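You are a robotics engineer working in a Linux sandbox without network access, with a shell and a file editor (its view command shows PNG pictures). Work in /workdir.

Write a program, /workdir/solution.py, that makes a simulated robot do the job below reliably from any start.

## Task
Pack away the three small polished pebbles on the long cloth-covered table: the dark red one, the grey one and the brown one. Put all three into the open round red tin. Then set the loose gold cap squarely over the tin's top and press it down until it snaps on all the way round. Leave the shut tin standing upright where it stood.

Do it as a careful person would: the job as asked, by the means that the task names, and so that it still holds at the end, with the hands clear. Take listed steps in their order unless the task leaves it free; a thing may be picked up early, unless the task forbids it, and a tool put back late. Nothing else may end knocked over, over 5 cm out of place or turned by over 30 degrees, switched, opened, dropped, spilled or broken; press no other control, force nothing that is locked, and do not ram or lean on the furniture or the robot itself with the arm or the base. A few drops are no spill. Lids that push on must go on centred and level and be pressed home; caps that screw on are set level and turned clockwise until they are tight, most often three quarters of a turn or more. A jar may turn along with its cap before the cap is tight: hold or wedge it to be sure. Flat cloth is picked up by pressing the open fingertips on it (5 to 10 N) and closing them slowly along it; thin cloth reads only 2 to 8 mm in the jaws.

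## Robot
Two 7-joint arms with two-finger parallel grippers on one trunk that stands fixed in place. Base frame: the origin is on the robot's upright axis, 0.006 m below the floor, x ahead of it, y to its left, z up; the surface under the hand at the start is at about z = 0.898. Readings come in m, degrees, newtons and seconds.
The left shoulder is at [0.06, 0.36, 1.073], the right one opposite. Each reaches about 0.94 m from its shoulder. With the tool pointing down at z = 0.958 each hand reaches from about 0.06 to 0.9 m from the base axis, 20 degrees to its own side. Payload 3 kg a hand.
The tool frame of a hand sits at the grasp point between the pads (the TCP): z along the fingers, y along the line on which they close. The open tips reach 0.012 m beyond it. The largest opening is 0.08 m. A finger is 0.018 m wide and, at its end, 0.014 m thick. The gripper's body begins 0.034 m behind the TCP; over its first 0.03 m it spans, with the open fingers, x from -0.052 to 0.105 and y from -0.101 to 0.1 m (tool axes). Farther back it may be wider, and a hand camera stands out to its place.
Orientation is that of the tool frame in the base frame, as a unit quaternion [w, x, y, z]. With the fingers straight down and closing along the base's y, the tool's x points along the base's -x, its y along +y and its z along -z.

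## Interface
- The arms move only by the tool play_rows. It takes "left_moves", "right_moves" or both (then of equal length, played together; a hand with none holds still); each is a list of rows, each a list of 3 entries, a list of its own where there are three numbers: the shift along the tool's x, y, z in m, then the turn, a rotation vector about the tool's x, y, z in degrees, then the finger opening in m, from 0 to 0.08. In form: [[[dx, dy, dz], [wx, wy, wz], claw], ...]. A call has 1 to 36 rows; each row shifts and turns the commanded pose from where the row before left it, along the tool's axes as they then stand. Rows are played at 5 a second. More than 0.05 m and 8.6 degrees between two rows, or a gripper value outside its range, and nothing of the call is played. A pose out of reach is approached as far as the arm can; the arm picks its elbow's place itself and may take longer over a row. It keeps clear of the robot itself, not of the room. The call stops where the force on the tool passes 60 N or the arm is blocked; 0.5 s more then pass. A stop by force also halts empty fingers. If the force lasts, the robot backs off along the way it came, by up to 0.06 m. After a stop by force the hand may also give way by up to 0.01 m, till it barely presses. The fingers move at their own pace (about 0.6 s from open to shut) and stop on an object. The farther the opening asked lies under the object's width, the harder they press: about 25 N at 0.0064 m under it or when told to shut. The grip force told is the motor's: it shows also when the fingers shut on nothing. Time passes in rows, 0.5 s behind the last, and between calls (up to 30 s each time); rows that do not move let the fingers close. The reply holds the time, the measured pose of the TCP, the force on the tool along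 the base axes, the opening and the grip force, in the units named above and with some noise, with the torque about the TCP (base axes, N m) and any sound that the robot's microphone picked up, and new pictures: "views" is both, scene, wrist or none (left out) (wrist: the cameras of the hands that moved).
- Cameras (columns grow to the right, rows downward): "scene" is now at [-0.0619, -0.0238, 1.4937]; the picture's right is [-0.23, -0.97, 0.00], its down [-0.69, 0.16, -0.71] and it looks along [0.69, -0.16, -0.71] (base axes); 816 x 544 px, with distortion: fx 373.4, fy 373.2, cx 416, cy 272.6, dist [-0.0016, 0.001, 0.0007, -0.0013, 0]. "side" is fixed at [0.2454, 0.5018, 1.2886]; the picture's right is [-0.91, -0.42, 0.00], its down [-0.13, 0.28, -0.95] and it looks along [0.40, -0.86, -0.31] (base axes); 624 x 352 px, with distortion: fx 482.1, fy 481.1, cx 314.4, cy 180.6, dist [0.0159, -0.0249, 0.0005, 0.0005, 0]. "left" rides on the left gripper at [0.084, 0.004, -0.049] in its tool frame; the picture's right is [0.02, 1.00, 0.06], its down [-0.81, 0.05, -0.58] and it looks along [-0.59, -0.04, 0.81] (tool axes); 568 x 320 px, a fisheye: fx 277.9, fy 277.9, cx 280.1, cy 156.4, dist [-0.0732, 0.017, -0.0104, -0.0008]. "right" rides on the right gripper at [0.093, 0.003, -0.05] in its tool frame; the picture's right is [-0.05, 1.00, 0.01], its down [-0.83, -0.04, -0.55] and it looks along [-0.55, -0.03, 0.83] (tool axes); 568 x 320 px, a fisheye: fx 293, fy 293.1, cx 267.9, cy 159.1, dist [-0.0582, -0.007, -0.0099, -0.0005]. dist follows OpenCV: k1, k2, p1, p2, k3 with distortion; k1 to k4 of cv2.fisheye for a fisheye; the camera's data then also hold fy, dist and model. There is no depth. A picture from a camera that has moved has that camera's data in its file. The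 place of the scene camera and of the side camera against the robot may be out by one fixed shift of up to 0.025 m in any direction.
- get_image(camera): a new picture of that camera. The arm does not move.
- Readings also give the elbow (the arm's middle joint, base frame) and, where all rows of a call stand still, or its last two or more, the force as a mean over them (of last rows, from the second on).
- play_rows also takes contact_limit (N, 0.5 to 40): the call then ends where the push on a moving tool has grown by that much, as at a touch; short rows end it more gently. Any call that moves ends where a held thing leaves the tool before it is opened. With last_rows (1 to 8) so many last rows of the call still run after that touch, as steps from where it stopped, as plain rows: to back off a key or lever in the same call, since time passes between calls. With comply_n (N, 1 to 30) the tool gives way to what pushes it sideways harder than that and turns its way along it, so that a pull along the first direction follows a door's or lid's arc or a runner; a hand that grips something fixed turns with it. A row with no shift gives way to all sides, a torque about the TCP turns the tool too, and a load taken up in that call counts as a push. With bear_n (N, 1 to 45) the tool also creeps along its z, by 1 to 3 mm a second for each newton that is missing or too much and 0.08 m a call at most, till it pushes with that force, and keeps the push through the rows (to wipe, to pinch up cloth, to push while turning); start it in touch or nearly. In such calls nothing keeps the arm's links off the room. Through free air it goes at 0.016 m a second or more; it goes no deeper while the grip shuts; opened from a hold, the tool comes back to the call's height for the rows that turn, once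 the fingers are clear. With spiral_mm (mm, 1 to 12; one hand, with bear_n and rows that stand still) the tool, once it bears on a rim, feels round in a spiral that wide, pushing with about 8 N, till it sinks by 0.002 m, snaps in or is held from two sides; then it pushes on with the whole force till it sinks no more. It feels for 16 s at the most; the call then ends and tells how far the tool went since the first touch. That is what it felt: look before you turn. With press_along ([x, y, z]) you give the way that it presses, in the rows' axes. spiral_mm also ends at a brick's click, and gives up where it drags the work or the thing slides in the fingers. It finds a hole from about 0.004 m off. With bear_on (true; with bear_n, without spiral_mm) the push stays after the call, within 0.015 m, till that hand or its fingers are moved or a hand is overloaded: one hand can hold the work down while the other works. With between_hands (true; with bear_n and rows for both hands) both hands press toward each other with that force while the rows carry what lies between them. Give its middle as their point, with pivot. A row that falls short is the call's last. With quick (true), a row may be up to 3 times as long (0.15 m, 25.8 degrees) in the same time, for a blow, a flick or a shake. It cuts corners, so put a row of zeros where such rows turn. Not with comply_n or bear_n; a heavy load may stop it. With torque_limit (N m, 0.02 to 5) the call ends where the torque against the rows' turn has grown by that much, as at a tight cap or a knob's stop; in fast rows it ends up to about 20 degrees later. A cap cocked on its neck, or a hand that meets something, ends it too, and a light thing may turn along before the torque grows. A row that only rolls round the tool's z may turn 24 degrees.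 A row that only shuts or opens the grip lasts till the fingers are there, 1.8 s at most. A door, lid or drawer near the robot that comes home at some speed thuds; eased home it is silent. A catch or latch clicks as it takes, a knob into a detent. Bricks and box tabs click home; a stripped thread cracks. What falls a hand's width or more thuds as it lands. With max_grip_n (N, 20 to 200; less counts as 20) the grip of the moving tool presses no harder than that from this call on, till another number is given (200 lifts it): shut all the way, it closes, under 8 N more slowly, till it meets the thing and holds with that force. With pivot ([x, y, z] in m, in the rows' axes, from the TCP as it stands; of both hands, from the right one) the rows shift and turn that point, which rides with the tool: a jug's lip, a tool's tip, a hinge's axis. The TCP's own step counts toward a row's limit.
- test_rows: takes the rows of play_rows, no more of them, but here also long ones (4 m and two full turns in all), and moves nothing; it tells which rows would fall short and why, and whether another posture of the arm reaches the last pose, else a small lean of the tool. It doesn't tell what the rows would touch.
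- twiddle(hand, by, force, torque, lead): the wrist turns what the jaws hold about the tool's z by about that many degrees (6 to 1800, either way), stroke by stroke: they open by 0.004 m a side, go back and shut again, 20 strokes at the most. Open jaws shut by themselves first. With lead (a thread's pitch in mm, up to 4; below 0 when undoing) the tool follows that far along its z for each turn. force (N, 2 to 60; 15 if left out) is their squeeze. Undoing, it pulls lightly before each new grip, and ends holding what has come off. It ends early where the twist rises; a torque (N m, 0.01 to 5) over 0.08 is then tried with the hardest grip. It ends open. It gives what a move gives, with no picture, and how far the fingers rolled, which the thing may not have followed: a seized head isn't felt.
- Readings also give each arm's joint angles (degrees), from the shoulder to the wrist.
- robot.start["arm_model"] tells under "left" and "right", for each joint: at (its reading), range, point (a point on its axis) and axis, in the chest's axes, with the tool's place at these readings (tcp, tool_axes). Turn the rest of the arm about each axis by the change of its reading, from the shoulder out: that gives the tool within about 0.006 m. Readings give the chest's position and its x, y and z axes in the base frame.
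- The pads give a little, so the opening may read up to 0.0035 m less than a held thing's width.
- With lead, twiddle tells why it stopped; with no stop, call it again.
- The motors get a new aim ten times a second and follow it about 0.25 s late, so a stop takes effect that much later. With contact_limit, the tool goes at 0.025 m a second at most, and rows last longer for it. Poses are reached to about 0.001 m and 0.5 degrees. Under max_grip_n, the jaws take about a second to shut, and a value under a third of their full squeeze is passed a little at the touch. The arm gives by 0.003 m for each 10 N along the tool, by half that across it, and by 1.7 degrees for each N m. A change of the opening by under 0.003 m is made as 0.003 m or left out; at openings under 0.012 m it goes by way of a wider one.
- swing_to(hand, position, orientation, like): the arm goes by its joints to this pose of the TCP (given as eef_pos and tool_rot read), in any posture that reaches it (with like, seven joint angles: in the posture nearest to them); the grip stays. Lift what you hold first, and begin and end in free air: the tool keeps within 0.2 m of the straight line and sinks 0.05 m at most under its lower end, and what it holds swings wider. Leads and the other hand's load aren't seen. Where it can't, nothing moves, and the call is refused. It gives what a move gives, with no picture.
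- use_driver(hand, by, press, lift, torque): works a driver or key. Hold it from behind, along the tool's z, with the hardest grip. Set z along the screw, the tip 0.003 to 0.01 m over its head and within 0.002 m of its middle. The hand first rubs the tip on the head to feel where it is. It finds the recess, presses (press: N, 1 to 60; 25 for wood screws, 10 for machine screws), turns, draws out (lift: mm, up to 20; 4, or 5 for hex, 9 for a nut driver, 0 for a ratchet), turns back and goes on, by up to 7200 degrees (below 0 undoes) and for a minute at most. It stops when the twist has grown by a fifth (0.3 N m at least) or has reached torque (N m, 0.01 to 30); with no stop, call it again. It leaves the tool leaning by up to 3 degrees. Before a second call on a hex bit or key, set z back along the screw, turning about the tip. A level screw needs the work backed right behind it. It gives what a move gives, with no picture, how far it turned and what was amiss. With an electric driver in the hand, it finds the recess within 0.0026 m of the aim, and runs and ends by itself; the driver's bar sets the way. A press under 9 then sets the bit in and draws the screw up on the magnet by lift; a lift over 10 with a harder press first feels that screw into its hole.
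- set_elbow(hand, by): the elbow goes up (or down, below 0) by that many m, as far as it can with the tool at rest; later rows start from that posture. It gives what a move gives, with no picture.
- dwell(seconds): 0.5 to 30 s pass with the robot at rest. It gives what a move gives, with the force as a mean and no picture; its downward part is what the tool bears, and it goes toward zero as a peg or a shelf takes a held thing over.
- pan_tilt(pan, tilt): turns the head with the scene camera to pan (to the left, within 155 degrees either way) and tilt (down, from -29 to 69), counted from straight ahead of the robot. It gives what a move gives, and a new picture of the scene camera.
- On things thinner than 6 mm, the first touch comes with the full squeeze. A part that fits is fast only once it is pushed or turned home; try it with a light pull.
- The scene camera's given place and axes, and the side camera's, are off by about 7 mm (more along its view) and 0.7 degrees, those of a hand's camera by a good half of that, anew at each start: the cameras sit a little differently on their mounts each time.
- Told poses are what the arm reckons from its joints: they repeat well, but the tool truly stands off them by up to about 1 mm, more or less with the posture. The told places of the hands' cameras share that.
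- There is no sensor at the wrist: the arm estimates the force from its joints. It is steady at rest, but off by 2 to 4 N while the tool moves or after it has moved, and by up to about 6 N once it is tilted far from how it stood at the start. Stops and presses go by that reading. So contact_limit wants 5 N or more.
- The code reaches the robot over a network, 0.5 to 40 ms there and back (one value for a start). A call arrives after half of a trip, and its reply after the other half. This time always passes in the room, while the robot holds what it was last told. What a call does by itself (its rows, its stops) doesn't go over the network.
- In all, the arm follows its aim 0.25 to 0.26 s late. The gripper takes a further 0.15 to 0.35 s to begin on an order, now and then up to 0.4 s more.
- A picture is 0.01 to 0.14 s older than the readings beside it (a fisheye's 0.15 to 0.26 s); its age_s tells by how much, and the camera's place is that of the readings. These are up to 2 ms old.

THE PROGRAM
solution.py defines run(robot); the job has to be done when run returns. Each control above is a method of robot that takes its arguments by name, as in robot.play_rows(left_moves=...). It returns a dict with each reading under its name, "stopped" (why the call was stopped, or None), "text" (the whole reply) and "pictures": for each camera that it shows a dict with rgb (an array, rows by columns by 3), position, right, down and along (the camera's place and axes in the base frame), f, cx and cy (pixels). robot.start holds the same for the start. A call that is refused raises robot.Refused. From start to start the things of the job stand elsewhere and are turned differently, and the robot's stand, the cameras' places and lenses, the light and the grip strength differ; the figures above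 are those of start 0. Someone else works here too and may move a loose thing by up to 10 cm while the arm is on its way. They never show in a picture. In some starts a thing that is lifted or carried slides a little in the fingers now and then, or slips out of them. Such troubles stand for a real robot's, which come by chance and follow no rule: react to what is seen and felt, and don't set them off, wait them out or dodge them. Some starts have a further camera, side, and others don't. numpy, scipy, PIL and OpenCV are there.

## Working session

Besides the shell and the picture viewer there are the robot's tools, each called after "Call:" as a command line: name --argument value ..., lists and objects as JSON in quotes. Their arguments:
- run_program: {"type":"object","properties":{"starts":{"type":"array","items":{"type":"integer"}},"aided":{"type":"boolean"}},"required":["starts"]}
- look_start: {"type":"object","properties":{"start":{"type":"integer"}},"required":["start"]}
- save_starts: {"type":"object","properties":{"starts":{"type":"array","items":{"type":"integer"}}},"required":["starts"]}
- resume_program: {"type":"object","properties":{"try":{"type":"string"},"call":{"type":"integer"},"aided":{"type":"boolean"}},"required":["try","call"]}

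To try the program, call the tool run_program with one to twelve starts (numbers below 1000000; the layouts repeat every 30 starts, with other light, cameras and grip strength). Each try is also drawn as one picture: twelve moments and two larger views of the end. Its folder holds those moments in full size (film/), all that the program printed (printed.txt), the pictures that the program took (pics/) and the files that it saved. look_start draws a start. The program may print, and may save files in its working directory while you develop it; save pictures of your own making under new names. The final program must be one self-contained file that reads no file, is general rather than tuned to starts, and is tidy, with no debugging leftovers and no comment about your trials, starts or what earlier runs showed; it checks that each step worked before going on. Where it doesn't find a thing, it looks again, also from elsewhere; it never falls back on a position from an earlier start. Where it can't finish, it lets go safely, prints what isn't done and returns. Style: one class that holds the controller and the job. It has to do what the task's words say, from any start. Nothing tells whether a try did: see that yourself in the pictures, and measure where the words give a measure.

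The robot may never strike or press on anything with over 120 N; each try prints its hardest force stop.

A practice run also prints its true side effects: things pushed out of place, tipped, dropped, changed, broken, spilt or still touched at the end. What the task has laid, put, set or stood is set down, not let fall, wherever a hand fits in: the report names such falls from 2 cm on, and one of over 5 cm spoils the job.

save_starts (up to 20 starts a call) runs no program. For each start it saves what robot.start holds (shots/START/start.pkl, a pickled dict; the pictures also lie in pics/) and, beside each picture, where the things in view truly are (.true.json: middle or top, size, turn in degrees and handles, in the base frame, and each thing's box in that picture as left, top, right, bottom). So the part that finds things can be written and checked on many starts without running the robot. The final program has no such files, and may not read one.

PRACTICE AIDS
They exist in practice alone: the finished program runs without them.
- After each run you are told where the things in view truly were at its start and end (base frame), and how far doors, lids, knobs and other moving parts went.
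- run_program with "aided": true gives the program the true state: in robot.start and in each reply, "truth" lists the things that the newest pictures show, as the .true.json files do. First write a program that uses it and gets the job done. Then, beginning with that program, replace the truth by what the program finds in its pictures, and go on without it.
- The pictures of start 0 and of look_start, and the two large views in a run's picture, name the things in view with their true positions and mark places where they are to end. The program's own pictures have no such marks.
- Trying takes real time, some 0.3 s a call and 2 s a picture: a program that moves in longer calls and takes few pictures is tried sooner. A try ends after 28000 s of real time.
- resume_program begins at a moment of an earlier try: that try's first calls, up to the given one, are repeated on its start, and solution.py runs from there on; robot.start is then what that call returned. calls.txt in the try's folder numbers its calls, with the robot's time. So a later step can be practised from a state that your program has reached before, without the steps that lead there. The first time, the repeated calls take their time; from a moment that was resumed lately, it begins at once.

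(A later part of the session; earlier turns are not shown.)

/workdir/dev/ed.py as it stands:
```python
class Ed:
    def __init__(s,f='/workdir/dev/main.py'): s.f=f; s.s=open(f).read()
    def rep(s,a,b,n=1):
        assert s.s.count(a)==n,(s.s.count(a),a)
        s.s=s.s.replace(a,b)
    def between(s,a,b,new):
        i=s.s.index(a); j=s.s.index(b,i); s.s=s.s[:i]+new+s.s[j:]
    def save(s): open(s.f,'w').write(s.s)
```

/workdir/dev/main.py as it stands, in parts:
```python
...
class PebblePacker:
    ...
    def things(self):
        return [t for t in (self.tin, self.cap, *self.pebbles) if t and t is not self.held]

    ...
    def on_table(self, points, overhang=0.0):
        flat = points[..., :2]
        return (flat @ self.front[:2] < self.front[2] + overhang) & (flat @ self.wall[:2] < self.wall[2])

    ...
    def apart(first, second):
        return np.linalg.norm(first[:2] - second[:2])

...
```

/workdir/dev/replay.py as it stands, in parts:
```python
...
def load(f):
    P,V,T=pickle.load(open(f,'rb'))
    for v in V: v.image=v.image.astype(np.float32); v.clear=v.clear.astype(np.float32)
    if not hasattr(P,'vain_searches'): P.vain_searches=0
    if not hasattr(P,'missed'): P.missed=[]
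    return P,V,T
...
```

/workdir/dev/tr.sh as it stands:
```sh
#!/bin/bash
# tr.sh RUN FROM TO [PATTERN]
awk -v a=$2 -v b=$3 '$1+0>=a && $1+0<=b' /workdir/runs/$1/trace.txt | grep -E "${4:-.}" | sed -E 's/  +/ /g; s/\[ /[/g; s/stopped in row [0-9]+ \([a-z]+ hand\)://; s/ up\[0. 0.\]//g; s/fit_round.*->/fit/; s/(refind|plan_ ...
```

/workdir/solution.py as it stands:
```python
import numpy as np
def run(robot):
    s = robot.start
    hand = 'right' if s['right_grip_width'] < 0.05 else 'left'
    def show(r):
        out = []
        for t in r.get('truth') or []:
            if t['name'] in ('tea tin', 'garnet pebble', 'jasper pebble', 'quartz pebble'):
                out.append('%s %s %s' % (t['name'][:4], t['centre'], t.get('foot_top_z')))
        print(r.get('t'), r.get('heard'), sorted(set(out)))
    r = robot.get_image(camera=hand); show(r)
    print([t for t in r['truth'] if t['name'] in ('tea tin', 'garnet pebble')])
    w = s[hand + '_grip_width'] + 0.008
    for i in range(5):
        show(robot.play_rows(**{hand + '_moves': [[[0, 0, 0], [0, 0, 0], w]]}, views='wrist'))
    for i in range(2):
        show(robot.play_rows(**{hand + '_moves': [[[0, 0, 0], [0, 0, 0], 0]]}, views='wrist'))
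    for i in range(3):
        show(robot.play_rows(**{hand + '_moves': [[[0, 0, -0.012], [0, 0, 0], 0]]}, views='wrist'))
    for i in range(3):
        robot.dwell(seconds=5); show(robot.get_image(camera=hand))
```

```bash
cd /workdir && cat > /tmp/t1.py <<'EOF'
import pickle, numpy as np, sys
for run, a, b in (('017_start73',155,163),('017_start66',150,166),('017_start68',150,162)):
    L = pickle.load(open(f'/workdir/runs/{run}/log.pkl','rb'))['log']
    print(run)
    for i in range(a,b):
        n,k,r,_ = L[i-1]
        if n!='play_rows': continue
        h = 'left' if 'left_moves' in k else 'right'
        print(i, r['t'], len(k[h+'_moves']), {x:y for x,y in k.items() if 'moves' not in x}, r[h+'_eef_pos'], r[h+'_grip_width'], r[h+'_grasp_force'], r.get('heard'), r['stopped'])
EOF
./py /tmp/t1.py; dev/tr.sh 017_start66 146 165 "refind|plan_grasp|travel|!" 200;  dev/tr.sh 017_start73 146 165 "refind|plan_grasp|travel|!" 200
```

```text
017_start73
155 294.7 5 {'contact_limit': 6} [0.7198, -0.238, 1.0547] 0.0799 0.0 None None
156 298.2 15 {'contact_limit': 6} [0.72, -0.2375, 1.0295] 0.0799 0.1 None None
157 300.0 2 {'max_grip_n': 200} [0.7199, -0.2375, 1.0295] 0.067 57.1 None None
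158 300.9 2 {'max_grip_n': 200} [0.7199, -0.2375, 1.0295] 0.067 57.2 None None
159 302.8 7 {} [0.7198, -0.2379, 1.0653] 0.067 56.6 None None
160 304.6 6 {} [0.7197, -0.2377, 1.1455] 0.067 56.5 None None
161 310.3 36 {} [0.6034, -0.1193, 1.1648] 0.0172 0.1 thud stopped in row 26 (right hand): the held thing left the tool; the commanded pose is now the measured one
162 311.8 2 {} [0.6035, -0.1193, 1.1647] 0.032 0.1 None None
017_start66
150 289.9 12 {} [0.7414, -0.1282, 1.1187] 0.0799 0.1 None None
152 291.1 3 {} [0.7412, -0.128, 1.1188] 0.0799 0.0 None None
153 292.0 2 {} [0.7412, -0.128, 1.1188] 0.0799 0.0 None None
154 296.5 20 {'contact_limit': 6} [0.7415, -0.1283, 1.0322] 0.0799 0.1 None None
156 298.2 5 {'contact_limit': 6} [0.7417, -0.1284, 1.0221] 0.0799 0.0 None None
157 299.3 3 {} [0.7417, -0.1284, 1.0222] 0.0799 0.1 None None
158 300.4 3 {} [0.7416, -0.1294, 1.0231] 0.0799 0.1 None None
159 304.0 15 {'contact_limit': 6} [0.7414, -0.13, 0.9985] 0.0799 0.1 None None
160 305.8 2 {'max_grip_n': 200} [0.7414, -0.13, 0.9986] 0.0697 53.3 None None
161 306.7 2 {'max_grip_n': 200} [0.7414, -0.13, 0.9986] 0.0697 53.1 None None
162 308.7 7 {} [0.7411, -0.1297, 1.0339] 0.0697 53.1 None None
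163 310.1 7 {} [0.7416, -0.1298, 1.1196] 0.0596 0.1 None stopped in row 6 (right hand): the held thing left the tool; the commanded pose is now the measured one
164 311.4 2 {} [0.7418, -0.1296, 1.1195] 0.0743 0.1 None None
165 313.7 9 {} [0.5198, -0.2006, 1.2031] 0.0743 0.1 None None
017_start68
151 271.7 3 {} [0.6973, -0.0878, 1.0235] 0.08 0.0 None None
152 272.6 2 {} [0.6972, -0.0877, 1.0236] 0.08 0.0 None None
153 276.7 18 {'contact_limit': 6} [0.6967, -0.0873, 0.945] 0.08 0.0 None None
155 278.3 5 {'contact_limit': 6} [0.6974, -0.0885, 0.9344] 0.08 0.1 None None
156 279.4 3 {} [0.6966, -0.088, 0.9339] 0.08 0.0 None None
157 282.9 15 {'contact_limit': 6} [0.6969, -0.088, 0.9088] 0.08 0.0 None None
158 284.8 2 {'max_grip_n': 200} [0.6969, -0.088, 0.9089] 0.0636 68.1 None None
159 285.7 2 {'max_grip_n': 200} [0.6969, -0.088, 0.9089] 0.0636 68.2 None None
160 287.6 7 {} [0.6968, -0.0878, 0.9437] 0.0636 67.9 None None
161 289.3 6 {} [0.6965, -0.0884, 1.023] 0.0636 68.1 None None
 148 277.9 = plan_grasp [right,[0.7422 -0.1293 0.9984 109.3054 0. ],0.08,True] 
 149 286.9 > travel [0.7422 -0.1293 0.9984 109.3054 0. ]
 151 289.9 = refind True <cap [0.7419 -0.1293 1. ] r34.56 h16.6 up[0.015 0.01 ] 48/0.00 > TRUE 
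 151 289.9 > travel [0.7419 -0.1293 0.9984 109.3054 0. ]
 155 296.5 = refind True <cap [0.7418 -0.1293 0.9996] r34.55 h16.6 up[0.003 0.006] 65/0.00 > TRUE 
 163 310.1 ! move RuntimeError('the cap slipped out of the fingers')
 163 310.1 ! take RuntimeError('the cap slipped out of the fingers')
 163 310.1 ! set_cap RuntimeError('the cap slipped out of the fingers')
 163 310.1 ! advance RuntimeError('the cap slipped out of the fingers')
 146 269.6 = plan_grasp [right,[0.7193 -0.2383 1.0303 -63.1526 -20. ],0.08,True] 
 148 283.1 > travel [0.7193 -0.2383 1.0303 -63.1526 -20. ]
 150 286.8 = refind True <cap [0.7195 -0.2377 1.0273] r33.79 h15.9 up[0. 0.007] 52/0.00 > TRUE 
 150 286.8 > travel [0.7195 -0.2377 1.0303 -63.1526 -20. ]
 154 293.1 = refind True <cap [0.7202 -0.2382 1.0262] r33.78 h15.9 up[-0.004 -0.011] 54/0.00 > TRUE 
 160 304.6 > travel [0.7827 -0.0414 1.0995 199.5277 -19.2789]
 161 310.3 ! travel RuntimeError('the cap slipped out of the fingers')
 161 310.3 ! set_cap RuntimeError('the cap slipped out of the fingers')
 161 310.3 ! advance RuntimeError('the cap slipped out of the fingers')
```

```bash
cd /workdir && cat > /tmp/e2.py <<'EOF'
import sys; sys.path.insert(0,'/workdir/dev')
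from ed import Ed
e=Ed()
e.rep("self.tin.top + 0.002 * self.UP, opening","self.tin.top + 0.006 * self.UP, opening")
e.save()
EOF
python3 /tmp/e2.py
cat > dev/inject.py <<'EOF'


# ---- development fault injection: shifts what the program believes, as if the thing had been moved
_Base = PebblePacker
class PebblePacker(_Base):
    done = set()
    def shove(self, key, thing):
        if key in self.done: return
        self.done.add(key)
        rng = np.random.default_rng(int(self.table * 1e5) + len(self.done))
        for _ in range(100):
            a, d = rng.uniform(0, 6.28), rng.uniform(0.03, 0.1)
            top = thing.top + (d * np.cos(a), d * np.sin(a), 0)
            if self.on_table(top, -0.03) and top[0] < 0.82 and all(self.apart(top, t.top) > 0.08 for t in self.things() if t is not thing):
                print('INJECT', key, np.round(top - thing.top, 3), 't', self.now['t']); thing.top = top; return
    def approach(self, thing):
        if thing is self.cap: self.shove('cap before approach', thing)
        elif sum(self.wanted.values()) == 2: self.shove('pebble before approach', thing)
        return _Base.approach(self, thing)
    def fetch(self, thing):
        _Base.fetch(self, thing)
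        self.shove('tin while carrying ' + ('cap' if thing is self.cap else 'pebble %d' % (sum(self.wanted.values()) > 1)), self.tin)
EOF
cat dev/main.py dev/inject.py dev/rec.py > solution.py && python3 -m py_compile solution.py && echo ok
```

```text
ok
```

Call:
run_program --starts '[90,93,97,101,103,108]' --aided true

```text
start 90: the program ran to its end; ended at 580 s after 333 calls; force stops 0; side effects: none; picture: runs/020_start90/film.png
truly, at the start (base frame, m): garnet pebble middle [0.621, -0.072, 0.907], turned -171.0 degrees; tea tin middle [0.601, -0.315, 0.938], turned -38.0 degrees; quartz pebble middle [0.551, -0.222, 0.906], turned -47.0 degrees; jasper pebble middle [0.657, 0.032, 0.906], turned 34.0 degrees; sewing machine start button middle [0.635, -0.659, 1.059], slid to -0.0 (shut 0.0, open 0.003); sewing machine presser foot lever middle [0.661, -0.628, 1.015], slid to 0.0 (shut 0.0, open 0.014); sewing machine needle bar middle [0.667, -0.663, 1.016], slid to 0.0 (shut 0.0, open 0.019); stiff felt patch middle [0.468, -0.653, 0.899], turned 31.0 degrees; sewing machine middle [0.67, -0.778, 1.056], turned -95.0 degrees; charging pad plug middle [0.848, -0.545, 1.021], turned -95.0 degrees; stiff felt patch middle [0.371, -0.77, 0.899], turned 55.0 degrees; wall switch craft lamp rocker middle [0.911, 0.25, 1.24], turned to 5.0 degrees (shut -5.0, open 5.0); charging pad middle [0.757, -0.395, 0.904], turned -5.0 degrees; letter middle [0.769, 0.151, 0.898], its own corners [[0.698, 0.059, 0.898], [0.816, 0.046, 0.898], [0.839, 0.243, 0.898], [0.721, 0.257, 0.898]], 100% lying open; lid middle [0.663, -0.244, 0.905], turned -9.0 degrees; wall switch living lamp rocker middle [0.913, 0.28, 1.24], turned to 5.0 degrees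 (shut -5.0, open 5.0)
truly, at the end (base frame, m): garnet pebble middle [0.59, -0.323, 0.91], turned 142.0 degrees; tea tin middle [0.603, -0.314, 0.938], turned -43.0 degrees; quartz pebble middle [0.617, -0.309, 0.913], turned -76.0 degrees; jasper pebble middle [0.597, -0.302, 0.915], turned -154.0 degrees; lid middle [0.603, -0.314, 0.973], turned -177.0 degrees; key ring middle [0.683, 0.414, 0.932], turned 19.0 degrees; book middle [0.671, 0.449, 0.914], turned -9.0 degrees; sewing machine start button middle [0.635, -0.659, 1.059], slid to -0.0 (shut 0.0, open 0.003); book middle [0.685, 0.432, 0.903], turned -13.0 degrees; book middle [0.709, 0.425, 0.925], turned -16.0 degrees; stiff felt patch middle [0.468, -0.653, 0.899], turned 31.0 degrees; sewing machine presser foot lever middle [0.661, -0.628, 1.015], slid to 0.0 (shut 0.0, open 0.014)
truly, parts that move: sewing machine start button slides from 0 (shut) to 3 (open) mm: -0 at the start, -0 to -0 on the way, -0 at the end; sewing machine presser foot lever slides from 0 (shut) to 14 (open) mm: 0 at the start, 0 to 0 on the way, 0 at the end; sewing machine needle bar slides from 0 (shut) to 19 (open) mm: 0 at the start, 0 to 0 on the way, 0 at the end; wall switch craft lamp rocker turns from -5 (shut) to 5 (open) degrees: 5 at the start, 5 to 5 on the way, 5 at the end; wall switch living lamp rocker turns from -5 (shut) to 5 (open) degrees: 5 at the start, 5 to 5 on the way, 5 at the end; floor heating thermostat plus button slides from 0 (shut) to 3 (open) mm: -0 at the start, -0 to -0 on the way, -0 at the end; floor heating thermostat minus button slides from 0 (shut) to 3 (open) mm: -0 at the start, -0 to -0 on the way, -0 at the end; floor heating thermostat power button slides from 0 (shut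) to 3 (open) mm: -0 at the start, -0 to -0 on the way, -0 at the end
INJECT tin while carrying pebble 1 [ 0.045 -0.041  0.   ] t 113.8
INJECT pebble before approach [-0.011 -0.039  0.   ] t 126.4
Setback: the red or brown pebble is no longer to be seen where it was
INJECT tin while carrying pebble 0 [ 0.005 -0.036  0.   ] t 250.6
INJECT cap before approach [0.023 0.059 0.   ] t 308.7
INJECT tin while carrying cap [ 0.035 -0.078  0.   ] t 353.1
Setback: the cap does not go over the tin's rim
The three pebbles are in the tin and its cap has snapped on.
cpu 48 s, robot 580 s, 333 calls

start 93: the program ran to its end; ended at 426 s after 251 calls; force stops 0; side effects: none; picture: runs/020_start93/film.png
truly, at the start (base frame, m): garnet pebble middle [0.625, -0.179, 0.882], turned 118.0 degrees; tea tin middle [0.581, 0.106, 0.912], turned 134.0 degrees; quartz pebble middle [0.674, 0.219, 0.881], turned -145.0 degrees; jasper pebble middle [0.633, 0.191, 0.882], turned 157.0 degrees; wall switch craft lamp rocker middle [0.909, 0.387, 1.212], turned to 5.0 degrees (shut -5.0, open 5.0); wall switch living lamp rocker middle [0.907, 0.416, 1.212], turned to 5.0 degrees (shut -5.0, open 5.0); lid middle [0.751, -0.135, 0.881], turned 1.0 degrees; key ring middle [0.706, 0.479, 0.908], turned 36.0 degrees; air conditioning thermostat plus button middle [0.891, 0.552, 1.173], slid to -0.0 (shut 0.0, open 0.003); book middle [0.726, 0.497, 0.901], turned 1.0 degrees; book middle [0.685, 0.509, 0.891], turned 8.0 degrees; large round bell middle [0.855, 0.614, 1.267], turned to 0.0 degrees (shut -14.0, open 14.0); book middle [0.702, 0.497, 0.879], turned 4.0 degrees; letter middle [0.788, 0.267, 0.874], its own corners [[0.735, 0.165, 0.874], [0.851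, 0.172, 0.874], [0.841, 0.368, 0.874], [0.724, 0.362, 0.874]], 100% lying open; charging pad middle [0.867, -0.267, 0.88], turned 5.0 degrees; diary middle [0.844, 0.469, 0.884], turned 2.0 degrees
truly, at the end (base frame, m): garnet pebble middle [0.574, 0.121, 0.885], turned 70.0 degrees; tea tin middle [0.582, 0.106, 0.912], turned 134.0 degrees; quartz pebble middle [0.593, 0.111, 0.887], turned -115.0 degrees; jasper pebble middle [0.57, 0.098, 0.886], turned 126.0 degrees; lid middle [0.582, 0.106, 0.946], turned 0.0 degrees; stiff felt patch middle [0.562, -0.548, 0.876], turned -35.0 degrees; key ring middle [0.706, 0.479, 0.908], turned 36.0 degrees; book middle [0.685, 0.509, 0.891], turned 8.0 degrees
truly, parts that move: wall switch craft lamp rocker turns from -5 (shut) to 5 (open) degrees: 5 at the start, 5 to 5 on the way, 5 at the end; wall switch living lamp rocker turns from -5 (shut) to 5 (open) degrees: 5 at the start, 5 to 5 on the way, 5 at the end; air conditioning thermostat plus button slides from 0 (shut) to 3 (open) mm: -0 at the start, -0 to -0 on the way, -0 at the end; large round bell turns from -14 (shut) to 14 (open) degrees: 0 at the start, 0 to 0 on the way, 0 at the end; small round bell turns from -14 (shut) to 14 (open) degrees: -0 at the start, -0 to -0 on the way, -0 at the end; floor heating thermostat minus button slides from 0 (shut) to 3 (open) mm: -0 at the start, -0 to -0 on the way, -0 at the end; floor heating thermostat power button slides from 0 (shut) to 3 (open) mm: -0 at the start, -0 to -0 on the way, -0 at the end; sewing machine presser foot lever slides from 0 (shut) to 14 (open) mm: 0 at the start, 0 to 0 on the way, 0 at the end
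INJECT tin while carrying pebble 1 [ 0.047 -0.044  0.   ] t 112.8
INJECT pebble before approach [ 0.003 -0.065  0.   ] t 125.3
Setback: the grey pebble is no longer to be seen where it was
INJECT tin while carrying pebble 0 [0.058 0.055 0.   ] t 258.4
INJECT cap before approach [0.057 0.    0.   ] t 319.1
INJECT tin while carrying cap [ 0.083 -0.051  0.   ] t 357.4
The three pebbles are in the tin and its cap has snapped on.
cpu 38 s, robot 426 s, 251 calls

start 97: the program ran to its end; ended at 445 s after 256 calls; force stops 0; side effects: none; picture: runs/020_start97/film.png
truly, at the start (base frame, m): garnet pebble middle [0.828, 0.113, 0.929], turned -71.0 degrees; tea tin middle [0.604, -0.12, 0.963], turned -25.0 degrees; quartz pebble middle [0.864, 0.079, 0.928], turned 60.0 degrees; jasper pebble middle [0.678, 0.305, 0.928], turned 154.0 degrees; sewing machine start button middle [0.771, -0.517, 1.086], slid to -0.0 (shut 0.0, open 0.003); sewing machine presser foot lever middle [0.794, -0.482, 1.041], slid to 0.0 (shut 0.0, open 0.014); lid middle [0.749, -0.086, 0.928], turned 8.0 degrees; stiff felt patch middle [0.616, -0.512, 0.922], turned -44.0 degrees; sewing machine needle bar middle [0.805, -0.518, 1.042], slid to 0.0 (shut 0.0, open 0.019)
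truly, at the end (base frame, m): garnet pebble middle [0.61, -0.132, 0.93], turned -102.0 degrees; tea tin middle [0.603, -0.119, 0.963], turned -25.0 degrees; quartz pebble middle [0.587, -0.12, 0.932], turned 69.0 degrees; jasper pebble middle [0.609, -0.108, 0.932], turned -156.0 degrees; lid middle [0.603, -0.119, 1.0], turned 10.0 degrees; stiff felt patch middle [0.616, -0.512, 0.922], turned -44.0 degrees
truly, parts that move: sewing machine start button slides from 0 (shut) to 3 (open) mm: -0 at the start, -0 to -0 on the way, -0 at the end; sewing machine presser foot lever slides from 0 (shut) to 14 (open) mm: 0 at the start, 0 to 0 on the way, 0 at the end; sewing machine needle bar slides from 0 (shut) to 19 (open) mm: 0 at the start, 0 to 0 on the way, 0 at the end; wall switch craft lamp rocker turns from -5 (shut) to 5 (open) degrees: 5 at the start, 5 to 5 on the way, 5 at the end; wall switch living lamp rocker turns from -5 (shut) to 5 (open) degrees: 5 at the start, 5 to 5 on the way, 5 at the end; copper round bell turns from -14 (shut) to 14 (open) degrees: -0 at the start, -0 to -0 on the way, -0 at the end
INJECT tin while carrying pebble 1 [ 0.028 -0.059  0.   ] t 123.8
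INJECT pebble before approach [-0.053 -0.025  0.   ] t 143.0
Setback: the grey pebble is no longer to be seen where it was
INJECT tin while carrying pebble 0 [0.007 0.034 0.   ] t 283.2
INJECT cap before approach [0.038 0.027 0.   ] t 343.5
INJECT tin while carrying cap [-0.036  0.039  0.   ] t 378.3
The three pebbles are in the tin and its cap has snapped on.
cpu 38 s, robot 445 s, 256 calls

start 101: the program ran to its end; ended at 476 s after 273 calls; force stops 0; side effects: none; picture: runs/020_start101/film.png
truly, at the start (base frame, m): garnet pebble middle [0.609, -0.11, 0.985], turned -70.0 degrees; tea tin middle [0.583, -0.226, 1.018], turned -80.0 degrees; quartz pebble middle [0.75, 0.052, 0.984], turned -22.0 degrees; jasper pebble middle [0.457, -0.031, 0.984], turned 175.0 degrees; lid middle [0.695, -0.133, 0.983], turned 2.0 degrees; sewing machine start button middle [0.717, -0.607, 1.152], slid to -0.0 (shut 0.0, open 0.003); sewing machine presser foot lever middle [0.74, -0.568, 1.104], slid to 0.0 (shut 0.0, open 0.015)
truly, at the end (base frame, m): garnet pebble middle [0.594, -0.215, 0.989], turned 120.0 degrees; tea tin middle [0.58, -0.226, 1.018], turned -81.0 degrees; quartz pebble middle [0.585, -0.238, 0.994], turned 87.0 degrees; jasper pebble middle [0.568, -0.224, 0.991], turned 148.0 degrees; lid middle [0.58, -0.226, 1.055], turned -150.0 degrees; stiff felt patch middle [0.529, -0.6, 0.977], turned -2.0 degrees; key ring middle [0.597, 0.617, 1.012], turned 4.0 degrees
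truly, parts that move: sewing machine start button slides from 0 (shut) to 3 (open) mm: -0 at the start, -0 to -0 on the way, -0 at the end; sewing machine presser foot lever slides from 0 (shut) to 15 (open) mm: 0 at the start, 0 to 0 on the way, 0 at the end; wall switch craft lamp rocker turns from -5 (shut) to 5 (open) degrees: 5 at the start, 5 to 5 on the way, 5 at the end; wall switch living lamp rocker turns from -5 (shut) to 5 (open) degrees: 5 at the start, 5 to 5 on the way, 5 at the end; floor heating thermostat plus button slides from 0 (shut) to 3 (open) mm: -0 at the start, -0 to -0 on the way, -0 at the end; floor heating thermostat minus button slides from 0 (shut) to 3 (open) mm: -0 at the start, -0 to -0 on the way, -0 at the end; copper round bell turns from -14 (shut) to 14 (open) degrees: -0 at the start, -0 to -0 on the way, -0 at the end; floor heating thermostat power button slides from 0 (shut) to 3 (open) mm: -0 at the start, -0 to -0 on the way, -0 at the end
INJECT tin while carrying pebble 1 [-0.017 -0.092  0.   ] t 114.2
INJECT pebble before approach [0.07  0.005 0.   ] t 128.2
Setback: the red or brown pebble is no longer to be seen where it was
INJECT tin while carrying pebble 0 [-0.039 -0.031  0.   ] t 260.3
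INJECT cap before approach [0.    0.041 0.   ] t 331.5
INJECT tin while carrying cap [0.042 0.037 0.   ] t 367.3
The three pebbles are in the tin and its cap has snapped on.
cpu 39 s, robot 476 s, 273 calls

start 103: the program ran to its end; ended at 462 s after 255 calls; force stops 0; side effects: none; picture: runs/020_start103/film.png
truly, at the start (base frame, m): garnet pebble middle [0.673, -0.382, 1.02], turned 126.0 degrees; tea tin middle [0.774, -0.024, 1.053], turned -79.0 degrees; quartz pebble middle [0.628, -0.11, 1.019], turned 29.0 degrees; jasper pebble middle [0.678, -0.016, 1.019], turned 39.0 degrees; letter middle [0.835, 0.183, 1.011], its own corners [[0.755, 0.08, 1.01], [0.887, 0.064, 1.01], [0.914, 0.286, 1.01], [0.782, 0.302, 1.01]], 100% lying open; key ring middle [0.712, 0.458, 1.049], turned -20.0 degrees
truly, at the end (base frame, m): garnet pebble middle [0.766, -0.035, 1.023], turned 135.0 degrees; tea tin middle [0.774, -0.025, 1.053], turned -79.0 degrees; quartz pebble middle [0.789, -0.027, 1.026], turned 51.0 degrees; jasper pebble middle [0.765, -0.014, 1.024], turned -139.0 degrees; key ring middle [0.712, 0.458, 1.049], turned -20.0 degrees
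truly, parts that move: wall switch craft lamp rocker turns from -5 (shut) to 5 (open) degrees: 5 at the start, 5 to 5 on the way, 5 at the end; wall switch living lamp rocker turns from -5 (shut) to 5 (open) degrees: 5 at the start, 5 to 5 on the way, 5 at the end; copper round bell turns from -14 (shut) to 14 (open) degrees: -0 at the start, -0 to -0 on the way, -0 at the end; floor heating thermostat minus button slides from 0 (shut) to 3 (open) mm: -0 at the start, -0 to -0 on the way, -0 at the end; sewing machine presser foot lever slides from 0 (shut) to 15 (open) mm: 0 at the start, 0 to 0 on the way, 0 at the end; sewing machine start button slides from 0 (shut) to 3 (open) mm: -0 at the start, -0 to -0 on the way, -0 at the end; sewing machine needle bar slides from 0 (shut) to 21 (open) mm: 0 at the start, 0 to 0 on the way, 0 at the end
INJECT tin while carrying pebble 1 [-0.028  0.018  0.   ] t 112.4
INJECT pebble before approach [-0.     0.036  0.   ] t 129.4
Setback: the grey pebble is no longer to be seen where it was
INJECT tin while carrying pebble 0 [-0.046 -0.063  0.   ] t 269.1
INJECT cap before approach [0.027 0.064 0.   ] t 334.6
INJECT tin while carrying cap [-0.012 -0.035  0.   ] t 378.8
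The three pebbles are in the tin and its cap has snapped on.
cpu 40 s, robot 462 s, 255 calls

start 108: the program ran to its end; ended at 420 s after 242 calls; force stops 0; side effects: none; picture: runs/020_start108/film.png
truly, at the start (base frame, m): garnet pebble middle [0.545, -0.136, 0.922], turned 160.0 degrees; tea tin middle [0.549, 0.022, 0.954], turned 123.0 degrees; quartz pebble middle [0.75, -0.169, 0.921], turned 145.0 degrees; jasper pebble middle [0.753, -0.045, 0.921], turned 42.0 degrees; lid middle [0.659, -0.261, 0.921], turned -4.0 degrees; sewing machine start button middle [0.608, -0.693, 1.077], slid to -0.0 (shut 0.0, open 0.003); sewing machine presser foot lever middle [0.634, -0.661, 1.033], slid to 0.0 (shut 0.0, open 0.014); charging pad middle [0.735, -0.426, 0.92], turned -5.0 degrees; charging pad plug middle [0.825, -0.579, 1.039], turned -95.0 degrees; sewing machine needle bar middle [0.641, -0.698, 1.034], slid to 0.0 (shut 0.0, open 0.019); wall switch craft lamp rocker middle [0.898, 0.228, 1.261], turned to 5.0 degrees (shut -5.0, open 5.0)
truly, at the end (base frame, m): garnet pebble middle [0.563, 0.025, 0.929], turned 62.0 degrees; tea tin middle [0.549, 0.023, 0.954], turned 124.0 degrees; quartz pebble middle [0.546, 0.008, 0.928], turned 82.0 degrees; jasper pebble middle [0.541, 0.034, 0.925], turned 43.0 degrees; stiff felt patch middle [0.43, -0.62, 0.915], turned 35.0 degrees; book middle [0.671, 0.429, 0.931], turned 17.0 degrees; lid middle [0.549, 0.023, 0.99], turned -5.0 degrees; key ring middle [0.698, 0.402, 0.948], turned 45.0 degrees; book middle [0.691, 0.419, 0.919], turned 13.0 degrees; sewing machine start button middle [0.608, -0.693, 1.077], slid to -0.0 (shut 0.0, open 0.003); book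 middle [0.717, 0.424, 0.941], turned 10.0 degrees; sewing machine presser foot lever middle [0.634, -0.661, 1.033], slid to 0.0 (shut 0.0, open 0.014)
truly, parts that move: sewing machine start button slides from 0 (shut) to 3 (open) mm: -0 at the start, -0 to -0 on the way, -0 at the end; sewing machine presser foot lever slides from 0 (shut) to 14 (open) mm: 0 at the start, 0 to 0 on the way, 0 at the end; sewing machine needle bar slides from 0 (shut) to 19 (open) mm: 0 at the start, 0 to 0 on the way, 0 at the end; wall switch craft lamp rocker turns from -5 (shut) to 5 (open) degrees: 5 at the start, 5 to 5 on the way, 5 at the end; copper round bell turns from -14 (shut) to 14 (open) degrees: -0 at the start, -0 to -0 on the way, -0 at the end; wall switch living lamp rocker turns from -5 (shut) to 5 (open) degrees: 5 at the start, 5 to 5 on the way, 5 at the end; floor heating thermostat plus button slides from 0 (shut) to 3 (open) mm: -0 at the start, -0 to -0 on the way, -0 at the end; air conditioning thermostat minus button slides from 0 (shut) to 3 (open) mm: -0 at the start, -0 to -0 on the way, -0 at the end
INJECT tin while carrying pebble 1 [0.038 0.053 0.   ] t 106.8
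INJECT pebble before approach [0.039 0.021 0.   ] t 120.5
Setback: the red or brown pebble is no longer to be seen where it was
INJECT tin while carrying pebble 0 [0.005 0.093 0.   ] t 257.1
INJECT cap before approach [-0.032 -0.054  0.   ] t 317.0
INJECT tin while carrying cap [ 0.054 -0.044  0.   ] t 353.8
The three pebbles are in the tin and its cap has snapped on.
cpu 40 s, robot 420 s, 242 calls
```

```bash
cd /workdir && for d in runs/0{11,14,15,17,20}_*; do n=$(grep -c "< slip_over  -> False" $d/trace.txt); [ $n -gt 0 ] && echo $d $n; done; awk '/> set_cap/{p=1} p' runs/020_start90/trace.txt | grep -E "slip_over|sight|refind <tin|= creep|set_cap" | sed -E 's/  +/ /g; s/\[ /[/g; s/stopped in row [0-9]+ \([a-z]+ hand\)://; s/ up\[0. 0.\]//g; s/(refind) .* ->/\1/; s/(garn|jasp|quar)\[[^]]*\]//g; s/the force on the tool change.?//' | cut -c1-190 | head -70
```

```text
runs/011_start42 1
runs/011_start43 2
runs/015_start63 1
runs/017_start76 1
runs/020_start101 2
runs/020_start90 3
 177 308.7 > set_cap 
 187 339.2 = creep [0.6624 -0.2445 0.9478 192.632 0. ] -> True at [0.663 -0.2455 0.9473] F[0.2 1.6 3.2] w0.0797 
 189 340.8 = creep [0.664 -0.245 0.9373 192.632 0. ] -> True at [0.6645 -0.2457 0.9371] F[0.1 0.1 1.9] w0.0797 
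 192 346.6 = creep [0.664 -0.245 0.9128 192.632 0. ] 0.002 -> True at [0.6639 -0.2447 0.9126] F[0.1 0.1 3.7] w0.0797 
 198 355.0 = refind True <tin [0.6018 -0.3121 0.9777] r30.63 h79.7 55/0.00 > TRUE  tea [0.604 -0.311 0.978]   lid[0.638 -0.388 1.027]
 200 356.6 = refind True <tin [0.6026 -0.3128 0.9767] r30.32 h78.9 38/0.00 > TRUE  tea [0.604 -0.311 0.978]   lid[0.601 -0.311 1.027]
 202 357.8 = sight -> None [-0.0001 0.0002 -0.0009 -0.0019 0.0128 -0.9999] TRUE  tea [0.604 -0.311 0.978]   lid[0.601 -0.311 1.027]
 202 357.8 > slip_over [0.6027 -0.3126 0.9909 192.9553 0.1099]
 204 361.2 = creep [0.5923 -0.315 1.0012 192.9553 -11.8901] -> True at [0.5926 -0.315 1.0009] F[1. -1.2 2.3] w0.0636 
 205 363.7 = creep [0.5923 -0.315 0.994 192.9553 -11.8901] 0.001 8 -> True at [0.5929 -0.3148 0.9939] F[1.8 0.2 4.2] w0.0636 
 206 366.7 = creep [0.6021 -0.3128 0.994 192.9553 -11.8901] 0.001 8 -> True at [0.6021 -0.3119 0.9942] F[-1.7 0.8 2.8] w0.0636 
 208 369.6 = creep [0.604 -0.3123 0.991 192.9553 -5.8901] 0.001 8 -> True at [0.604 -0.3125 0.9928] F[0.8 0.7 4.2] w0.0636 
 209 371.4 = creep [0.6056 -0.312 0.9877 192.9553 0.1099] 0.001 8 -> True at [0.6059 -0.3122 0.9913] F[-0.2 0.2 8. ] w0.0636 
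 210 373.1 = creep [0.6027 -0.3126 0.9861 192.9553 0.1099] 0.001 8 -> True at [0.6044 -0.3122 0.9899] F[2.3 -0.1 8.9] w0.0636 
 212 375.8 = creep [0.6027 -0.3126 0.9728 192.9553 0.1099] 0.001 -> False at [0.6033 -0.3129 0.9902] F[1. -0.2 0.4] w0.0636   
 212 375.8 < slip_over -> False 
 215 380.3 = refind True <tin [0.6038 -0.3112 0.9767] r30.31 h78.9 42/0.00 > TRUE  tea [0.604 -0.311 0.978]   lid[0.602 -0.311 1.031]
 217 381.5 = sight -> None [-0.0025 0.0006 0.003 -0.1984 -0.0062 -0.9801] TRUE  tea [0.604 -0.311 0.978]   lid[0.602 -0.311 1.031]
 217 381.5 > slip_over [0.6058 -0.3135 0.9943 119.894 11.442 ]
 219 384.8 = creep [0.6002 -0.3036 1.0051 119.894 -0.558 ] -> True at [0.5996 -0.3036 1.0049] F[0.3 1.1 1.5] w0.0636 
 223 390.8 = creep [0.6002 -0.3036 0.9979 119.894 -0.558 ] 0.001 8 -> True at [0.6005 -0.3037 0.9983] F[-0.2 1.5 2.2] w0.0636 
 224 393.9 = creep [0.6051 -0.3122 0.9979 119.894 -0.558 ] 0.001 8 -> True at [0.6053 -0.3122 0.9978] F[-0.2 2.2 1.2] w0.0636 
 225 395.9 = creep [0.6063 -0.3143 0.9946 119.894 5.442 ] 0.001 8 -> True at [0.606 -0.314 0.9953] F[0.8 1.2 0.9] w0.0631 
 226 397.8 = creep [0.6073 -0.3161 0.9911 119.894 11.442 ] 0.001 8 -> True at [0.6069 -0.3159 0.9923] F[1.4 -0.3 3.6] w0.0631 
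 227 399.5 = creep [0.6058 -0.3135 0.9895 119.894 11.442 ] 0.001 8 -> True at [0.6062 -0.3144 0.9917] F[0.8 -1.4 6.1] w0.0631 
 228 401.1 = creep [0.6058 -0.3135 0.9761 119.894 11.442 ] 0.001 -> False at [0.6061 -0.3141 0.9912] F[0.3 -0.1 1.5] w0.0631   
 228 401.1 < slip_over -> False 
 231 405.5 = refind True <tin [0.6054 -0.3108 0.9769] r30.34 h79.0 44/0.00 > TRUE  tea [0.604 -0.311 0.978]   lid[0.605 -0.307 1.02 ]
 233 406.8 = sight -> None [0.0019 0.0008 0.0039 -0.1874 -0.0132 -0.9822] TRUE  tea [0.604 -0.311 0.978]   lid[0.605 -0.307 1.02 ]
 233 406.8 > slip_over [0.6068 -0.3105 0.9961 47.0783 10.8006]
 235 410.3 = creep [0.6147 -0.3019 1.0061 47.0783 -1.1994] -> True at [0.6143 -0.3016 1.0059] F[1.1 1.4 2.5] w0.0631 
 239 416.3 = creep [0.6147 -0.3019 0.9989 47.0783 -1.1994] 0.001 8 -> True at [0.6149 -0.3018 1.0007] F[0.2 1.2 4.7] w0.0631 
 240 419.4 = creep [0.6079 -0.3092 0.9989 47.0783 -1.1994] 0.001 8 -> True at [0.6076 -0.3093 0.9994] F[1.3 0.4 1.2] w0.0631 
 241 421.1 = creep [0.6062 -0.3111 0.9961 47.0783 4.8006] 0.001 8 -> True at [0.6065 -0.3113 0.9981] F[-0.7 0.4 5.1] w0.0631 
 243 424.5 = creep [0.6048 -0.3126 0.993 47.0783 10.8006] 0.001 8 -> False at [0.6057 -0.3129 0.9982] F[-0.5 0. 1.9] w0.0631   
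 243 424.5 < slip_over -> False 
 243 424.5 ! set_cap RuntimeError("the cap does not go over the tin's rim")
 246 433.9 = creep [0.5513 0.0003 0.9292 47.8423 10.8006] -> True at [0.5504 0.0004 0.93 ] F[1.7 -0.7 4.7] w0.0631 
 248 436.9 = creep [0.5513 0.0003 0.9112 47.8423 10.8006] 0.002 -> False at [0.5506 0.0009 0.9222] F[1.3 0.5 2.3] w0.0631   
 279 486.2 > set_cap 
 286 509.3 = creep [0.5525 0.0032 0.9487 -0.6388 0. ] -> True at [0.5532 0.0018 0.9488] F[0. 0.1 2.8] w0.0801 
 288 511.0 = creep [0.5523 0.0035 0.9382 -0.6388 0. ] -> True at [0.5522 0.0019 0.9377] F[0.8 0.9 3. ] w0.0801 
 290 515.7 = creep [0.5523 0.0035 0.9137 -0.6388 0. ] 0.002 -> True at [0.5521 0.0034 0.9135] F[0.3 -0.2 2.4] w0.0801 
 296 525.2 = refind True <tin [0.6044 -0.3144 0.977 ] r30.22 h79.2 40/0.00 > TRUE  tea [0.603 -0.314 0.978]   lid[0.601 -0.314 1.029]
 298 526.5 = sight -> None [-0.0005 0.0004 0.0001 0.0034 -0.005 -1. ] TRUE  tea [0.603 -0.314 0.978]   lid[0.601 -0.314 1.028]
 298 526.5 > slip_over [0.6038 -0.3146 0.9923 -20.1332 -0.1972]
 300 529.8 = creep [0.614 -0.3183 1.0026 -20.1332 -12.1972] -> True at [0.6131 -0.3185 1.0037] F[0.4 0.9 2.9] w0.0638 
 303 534.6 = creep [0.614 -0.3183 0.9955 -20.1332 -12.1972] 0.001 8 -> True at [0.6141 -0.3184 0.9959] F[1. 0.6 2.6] w0.0638 
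 304 537.5 = creep [0.6046 -0.3149 0.9955 -20.1332 -12.1972] 0.001 8 -> True at [0.6051 -0.3153 0.9955] F[0.6 -0.2 1.4] w0.0638 
 305 539.3 = creep [0.6026 -0.3142 0.9924 -20.1332 -6.1972] 0.001 8 -> True at [0.6022 -0.3139 0.9926] F[0.9 0.8 0.9] w0.0638 
 306 541.0 = creep [0.601 -0.3136 0.9891 -20.1332 -0.1972] 0.001 8 -> True at [0.6008 -0.3139 0.9888] F[1.6 0.1 1.1] w0.0638 
 307 542.8 = creep [0.6038 -0.3146 0.9875 -20.1332 -0.1972] 0.001 8 -> True at [0.6034 -0.3151 0.9879] F[-1.1 0.5 1.5] w0.0638 
 309 546.5 = creep [0.6038 -0.3146 0.9741 -20.1332 -0.1972] 0.001 -> False at [0.6041 -0.3151 0.9823] F[0.4 1.5 2.5] w0.0638   
 309 546.5 < slip_over -> True 
 318 558.6 = creep [0.6041 -0.3147 1.0004 -20.2155 0. ] -> True at [0.604 -0.3149 1.0004] F[-0.3 0.4 1.4] w0.0000 
 320 561.8 = creep [0.6041 -0.3147 0.9844 -20.2155 0. ] 0.0012 -> False at [0.604 -0.3141 0.9945] F[0.1 -0.1 1.9] w0.0000   
```

```bash
cd /workdir && cat > dev/slips.py <<'EOF'
import re, glob, sys, numpy as np
num = r'-?\d+\.?\d*'
for f in sorted(glob.glob('/workdir/runs/%s/trace.txt' % sys.argv[1])):
    L = open(f).read().split('\n'); i = 0
    while i < len(L):
        if '> slip_over' in L[i]:
            level = np.array(re.findall(num, L[i].split('slip_over')[1]), float); yaw = np.radians(level[3])
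            ex, ey = np.array([np.cos(yaw), np.sin(yaw), 0]), np.array([-np.sin(yaw), np.cos(yaw), 0])
            hold = np.array(re.findall(num, L[i - 1].split('None')[1].split('TRUE')[0]), float)
            out = []; way = None
            while '< slip_over' not in L[i] and '! slip_over' not in L[i]:
                i += 1
                if '= creep' in L[i]:
                    aim = np.array(re.findall(num, L[i].split('creep')[1].split(']')[0]), float)
                    at = np.array(re.findall(num, L[i].split(' at ')[1].split(']')[0]), float)
                    way = way or np.sign(aim[4] - level[4])
                    e = (at - aim[:3]) * 1e3
                    out.append('%4.1f,%4.1f,%4.1f' % (way * e @ ex, e @ ey, e[2]))
            print(f.split('/')[-2][1:].replace('_start', '_').ljust(6), 'ok ' if 'True' in L[i] else 'BAD', 'p%3.0f w%+d roll%5.1f' % (level[4], way, np.degrees(hold[4])), ' | '.join(out[2:5]))
        i += 1
EOF
./py dev/slips.py '0[12][014570]_*'
```

```text
10_12  BAD p  5 w-1 roll  0.2 
10_12  BAD p  5 w-1 roll -0.1 
10_12  BAD p  5 w-1 roll  0.1 
10_12  BAD p  4 w-1 roll  0.4 
10_12  ok  p -1 w-1 roll -0.2 -0.2, 0.3, 0.6 | -0.1,-0.2, 1.2 | -0.4,-0.4, 0.7
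10_2   ok  p -1 w-1 roll -0.0 -0.8, 0.2, 0.6 | -0.3, 0.0, 1.0 | -0.5,-0.2, 0.6
10_4   ok  p  1 w-1 roll  0.1  0.2, 0.2,-0.1 |  0.0, 0.3, 0.0 |  0.1,-0.1, 0.1
10_6   ok  p -1 w-1 roll  0.1 -0.6, 0.0, 0.0 |  0.7,-0.3, 0.5 |  0.3, 0.3, 0.3
10_7   ok  p -0 w-1 roll  0.1  0.0, 0.2, 0.2 | -0.0,-0.2, 0.3 |  0.0, 0.2, 0.6
11_31  ok  p -0 w+1 roll  0.2 -0.3, 0.7, 0.3 | -0.6, 0.8, 0.3 | -0.6, 0.3, 0.7
11_33  ok  p -1 w-1 roll  0.3 -0.1, 0.0, 0.4 | -0.1, 0.2, 0.1 | -0.3, 0.4, 0.3
11_35  ok  p  0 w-1 roll  0.2 -0.8, 0.4,-0.1 | -0.3, 0.1, 0.1 | -0.5, 0.3,-0.4
11_38  ok  p -1 w-1 roll  0.1 -0.1,-0.2,-0.2 | -0.8,-0.0,-0.2 | -0.1,-0.2, 0.3
11_39  ok  p  0 w-1 roll -1.4 -0.8,-0.3,-0.5 | -0.4,-0.5,-0.7 | -0.9,-0.3,-1.1
11_40  ok  p  0 w-1 roll  0.4 -0.3, 0.3, 0.8 | -0.2, 0.0, 0.4 | -0.4, 0.1, 0.9
11_41  ok  p -1 w-1 roll -0.3  0.0,-0.5, 0.2 | -0.1,-0.4,-0.1 |  0.0, 0.0,-0.2
11_42  ok  p-16 w-1 roll -0.8 -0.4, 0.2,-0.9 |  0.4, 0.1,-1.1 |  0.4, 0.2,-1.1
11_42  BAD p  1 w+1 roll  0.2 
11_42  ok  p-12 w-1 roll  0.7 -0.1, 0.8,-0.6 | -0.4, 0.9,-0.8 | -0.5, 0.4,-0.5
11_43  BAD p-21 w-1 roll  0.5  0.4, 0.8, 0.6 |  0.8, 0.3,-0.1 |  0.2, 0.4, 3.2
11_43  BAD p-16 w-1 roll -2.0  0.3, 0.2, 0.8 |  0.6,-0.3, 0.6 | -0.3,-0.0, 1.9
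11_43  ok  p-12 w-1 roll -1.9 -1.0, 0.1, 0.5 | -0.8, 0.0,-0.1 | -0.7, 0.1,-0.2
11_45  ok  p  0 w-1 roll  0.1  0.2,-0.2,-0.6 | -0.2,-0.6,-0.6 | -0.2, 0.2,-0.1
11_46  ok  p -0 w-1 roll  0.2  0.4,-0.4, 0.2 |  0.3,-0.1, 0.2 |  0.1, 0.3, 0.4
11_49  ok  p-16 w-1 roll -0.1 -0.0,-0.1, 0.0 | -0.6, 0.1, 0.4 | -0.6,-0.1, 0.0
14_72  ok  p-10 w-1 roll  0.4 -0.0, 0.1, 0.3 | -0.3,-0.1, 0.2 | -0.6,-0.1, 0.7
14_77  ok  p -0 w-1 roll  0.0  0.2,-0.8,-0.6 |  0.3,-0.5,-0.2 |  0.7,-0.1,-0.1
15_60  ok  p -0 w-1 roll  0.4  0.8, 0.4,-1.0 |  0.4, 0.5,-0.5 |  0.4, 0.4,-0.9
15_61  ok  p -0 w+1 roll  0.0 -0.1,-0.0,-0.2 | -0.1, 0.3,-0.8 | -0.0, 0.6,-0.8
15_62  ok  p -0 w-1 roll  0.3  0.1, 0.0, 0.2 |  0.1,-0.1, 0.2 | -0.0,-0.2, 0.3
15_63  BAD p  0 w-1 roll -0.3 -0.1,-0.3,-0.4 | -0.1,-0.6,-0.1 | -0.8, 0.0, 4.4
15_63  ok  p  3 w-1 roll -0.1 -0.2,-0.3, 0.2 |  0.2, 0.7, 0.4 | -0.4, 0.1, 0.2
15_64  ok  p -0 w-1 roll  0.3 -0.1, 0.4,-0.1 | -0.2, 0.4, 0.0 |  0.1, 0.2, 0.0
15_67  ok  p  0 w-1 roll  0.4  0.4, 0.1,-0.1 | -0.2,-0.0,-0.1 |  0.1, 0.3, 0.1
15_69  ok  p  1 w-1 roll -0.1  0.3, 0.0, 0.6 | -0.2,-0.1, 0.1 | -0.6,-0.2, 0.2
15_71  ok  p -1 w-1 roll -0.4 -0.5,-0.5,-0.1 | -0.5,-0.0, 0.6 | -0.4,-0.4, 0.6
15_74  ok  p  0 w-1 roll  0.0 -0.7, 0.5, 0.8 | -0.3, 0.0, 1.0 | -0.4, 0.2, 1.0
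15_78  ok  p -1 w-1 roll  0.1  0.4, 0.2, 0.0 |  0.4, 0.1, 0.7 |  0.6,-0.1, 0.5
15_79  ok  p  6 w+1 roll -0.1  0.5,-0.2, 0.6 |  0.3,-0.1, 0.5 |  0.4,-0.4,-0.1
17_65  ok  p -0 w-1 roll  0.1 -0.5, 0.7,-0.4 |  0.0,-0.4, 0.1 |  0.0, 0.2,-0.7
17_66  ok  p -1 w-1 roll -0.1  0.3, 0.5, 0.2 |  0.3, 0.4, 0.7 |  0.2, 0.7, 0.5
17_68  ok  p -1 w-1 roll  0.5  0.4, 0.0, 0.4 |  0.3, 0.4,-0.1 |  0.8, 0.2, 0.1
17_70  ok  p  0 w-1 roll -0.4 -0.3,-0.0, 0.4 | -0.2, 0.7, 0.0 | -0.2, 0.8, 0.3
17_73  ok  p-21 w-1 roll  0.3 -0.7,-0.0,-0.5 | -0.4,-0.1,-0.5 | -0.4, 0.3,-0.7
17_75  ok  p -1 w-1 roll  0.3  0.1, 0.5, 0.0 |  0.1, 0.5, 0.3 | -0.3, 0.6, 0.1
17_76  BAD p -0 w-1 roll  0.1 -0.4,-0.6,-0.6 | -0.3,-0.1,-0.1 | -0.4,-0.2, 5.4
17_76  ok  p  2 w-1 roll -0.7 -0.7,-0.2, 0.2 | -0.6,-0.0, 0.7 | -0.5,-0.2, 0.7
17_92  ok  p  0 w-1 roll  0.2 -0.0,-0.2, 0.4 |  0.0,-0.3, 0.0 |  0.1,-0.3, 0.1
20_101 BAD p -0 w-1 roll  0.3  0.7,-0.2, 0.0 |  0.4,-0.0, 0.0 |  0.5,-0.0, 0.4
20_101 BAD p -0 w-1 roll  0.0 -0.3,-0.1, 0.0 |  0.0,-0.1,-0.1 |  0.2, 0.1, 0.3
20_101 ok  p -0 w-1 roll -0.0 -0.1, 0.7, 0.3 | -0.3, 0.2, 0.6 |  0.2, 0.4,-0.2
20_103 ok  p-19 w-1 roll  0.0  0.1, 0.5, 0.5 |  0.4, 0.5, 0.2 |  0.3, 0.9, 1.0
20_108 ok  p -1 w-1 roll -0.1  0.2, 0.6,-1.0 |  0.0, 0.3,-0.8 |  0.1, 0.5,-0.1
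20_90  BAD p  0 w-1 roll  0.7  0.2,-0.9, 0.2 | -0.0, 0.2, 1.8 |  0.2, 0.3, 3.6
20_90  BAD p 11 w-1 roll -0.4  0.1,-0.2,-0.1 | -0.4, 0.1, 0.7 | -0.4, 0.2, 1.2
20_90  BAD p 11 w-1 roll -0.8  0.3, 0.2, 0.5 | -0.1,-0.4, 2.0 | -0.4,-0.9, 5.2
20_90  ok  p -0 w-1 roll -0.3 -0.6,-0.2, 0.0 |  0.5, 0.1, 0.2 |  0.1,-0.4,-0.3
20_93  ok  p -1 w-1 roll -0.2 -0.7, 0.4, 0.7 | -0.1,-0.3, 0.8 | -0.1, 0.5, 0.5
20_97  ok  p -0 w-1 roll  0.8 -0.3,-0.1, 0.4 | -0.3,-1.0, 0.2 | -0.5,-0.9, 0.2
```

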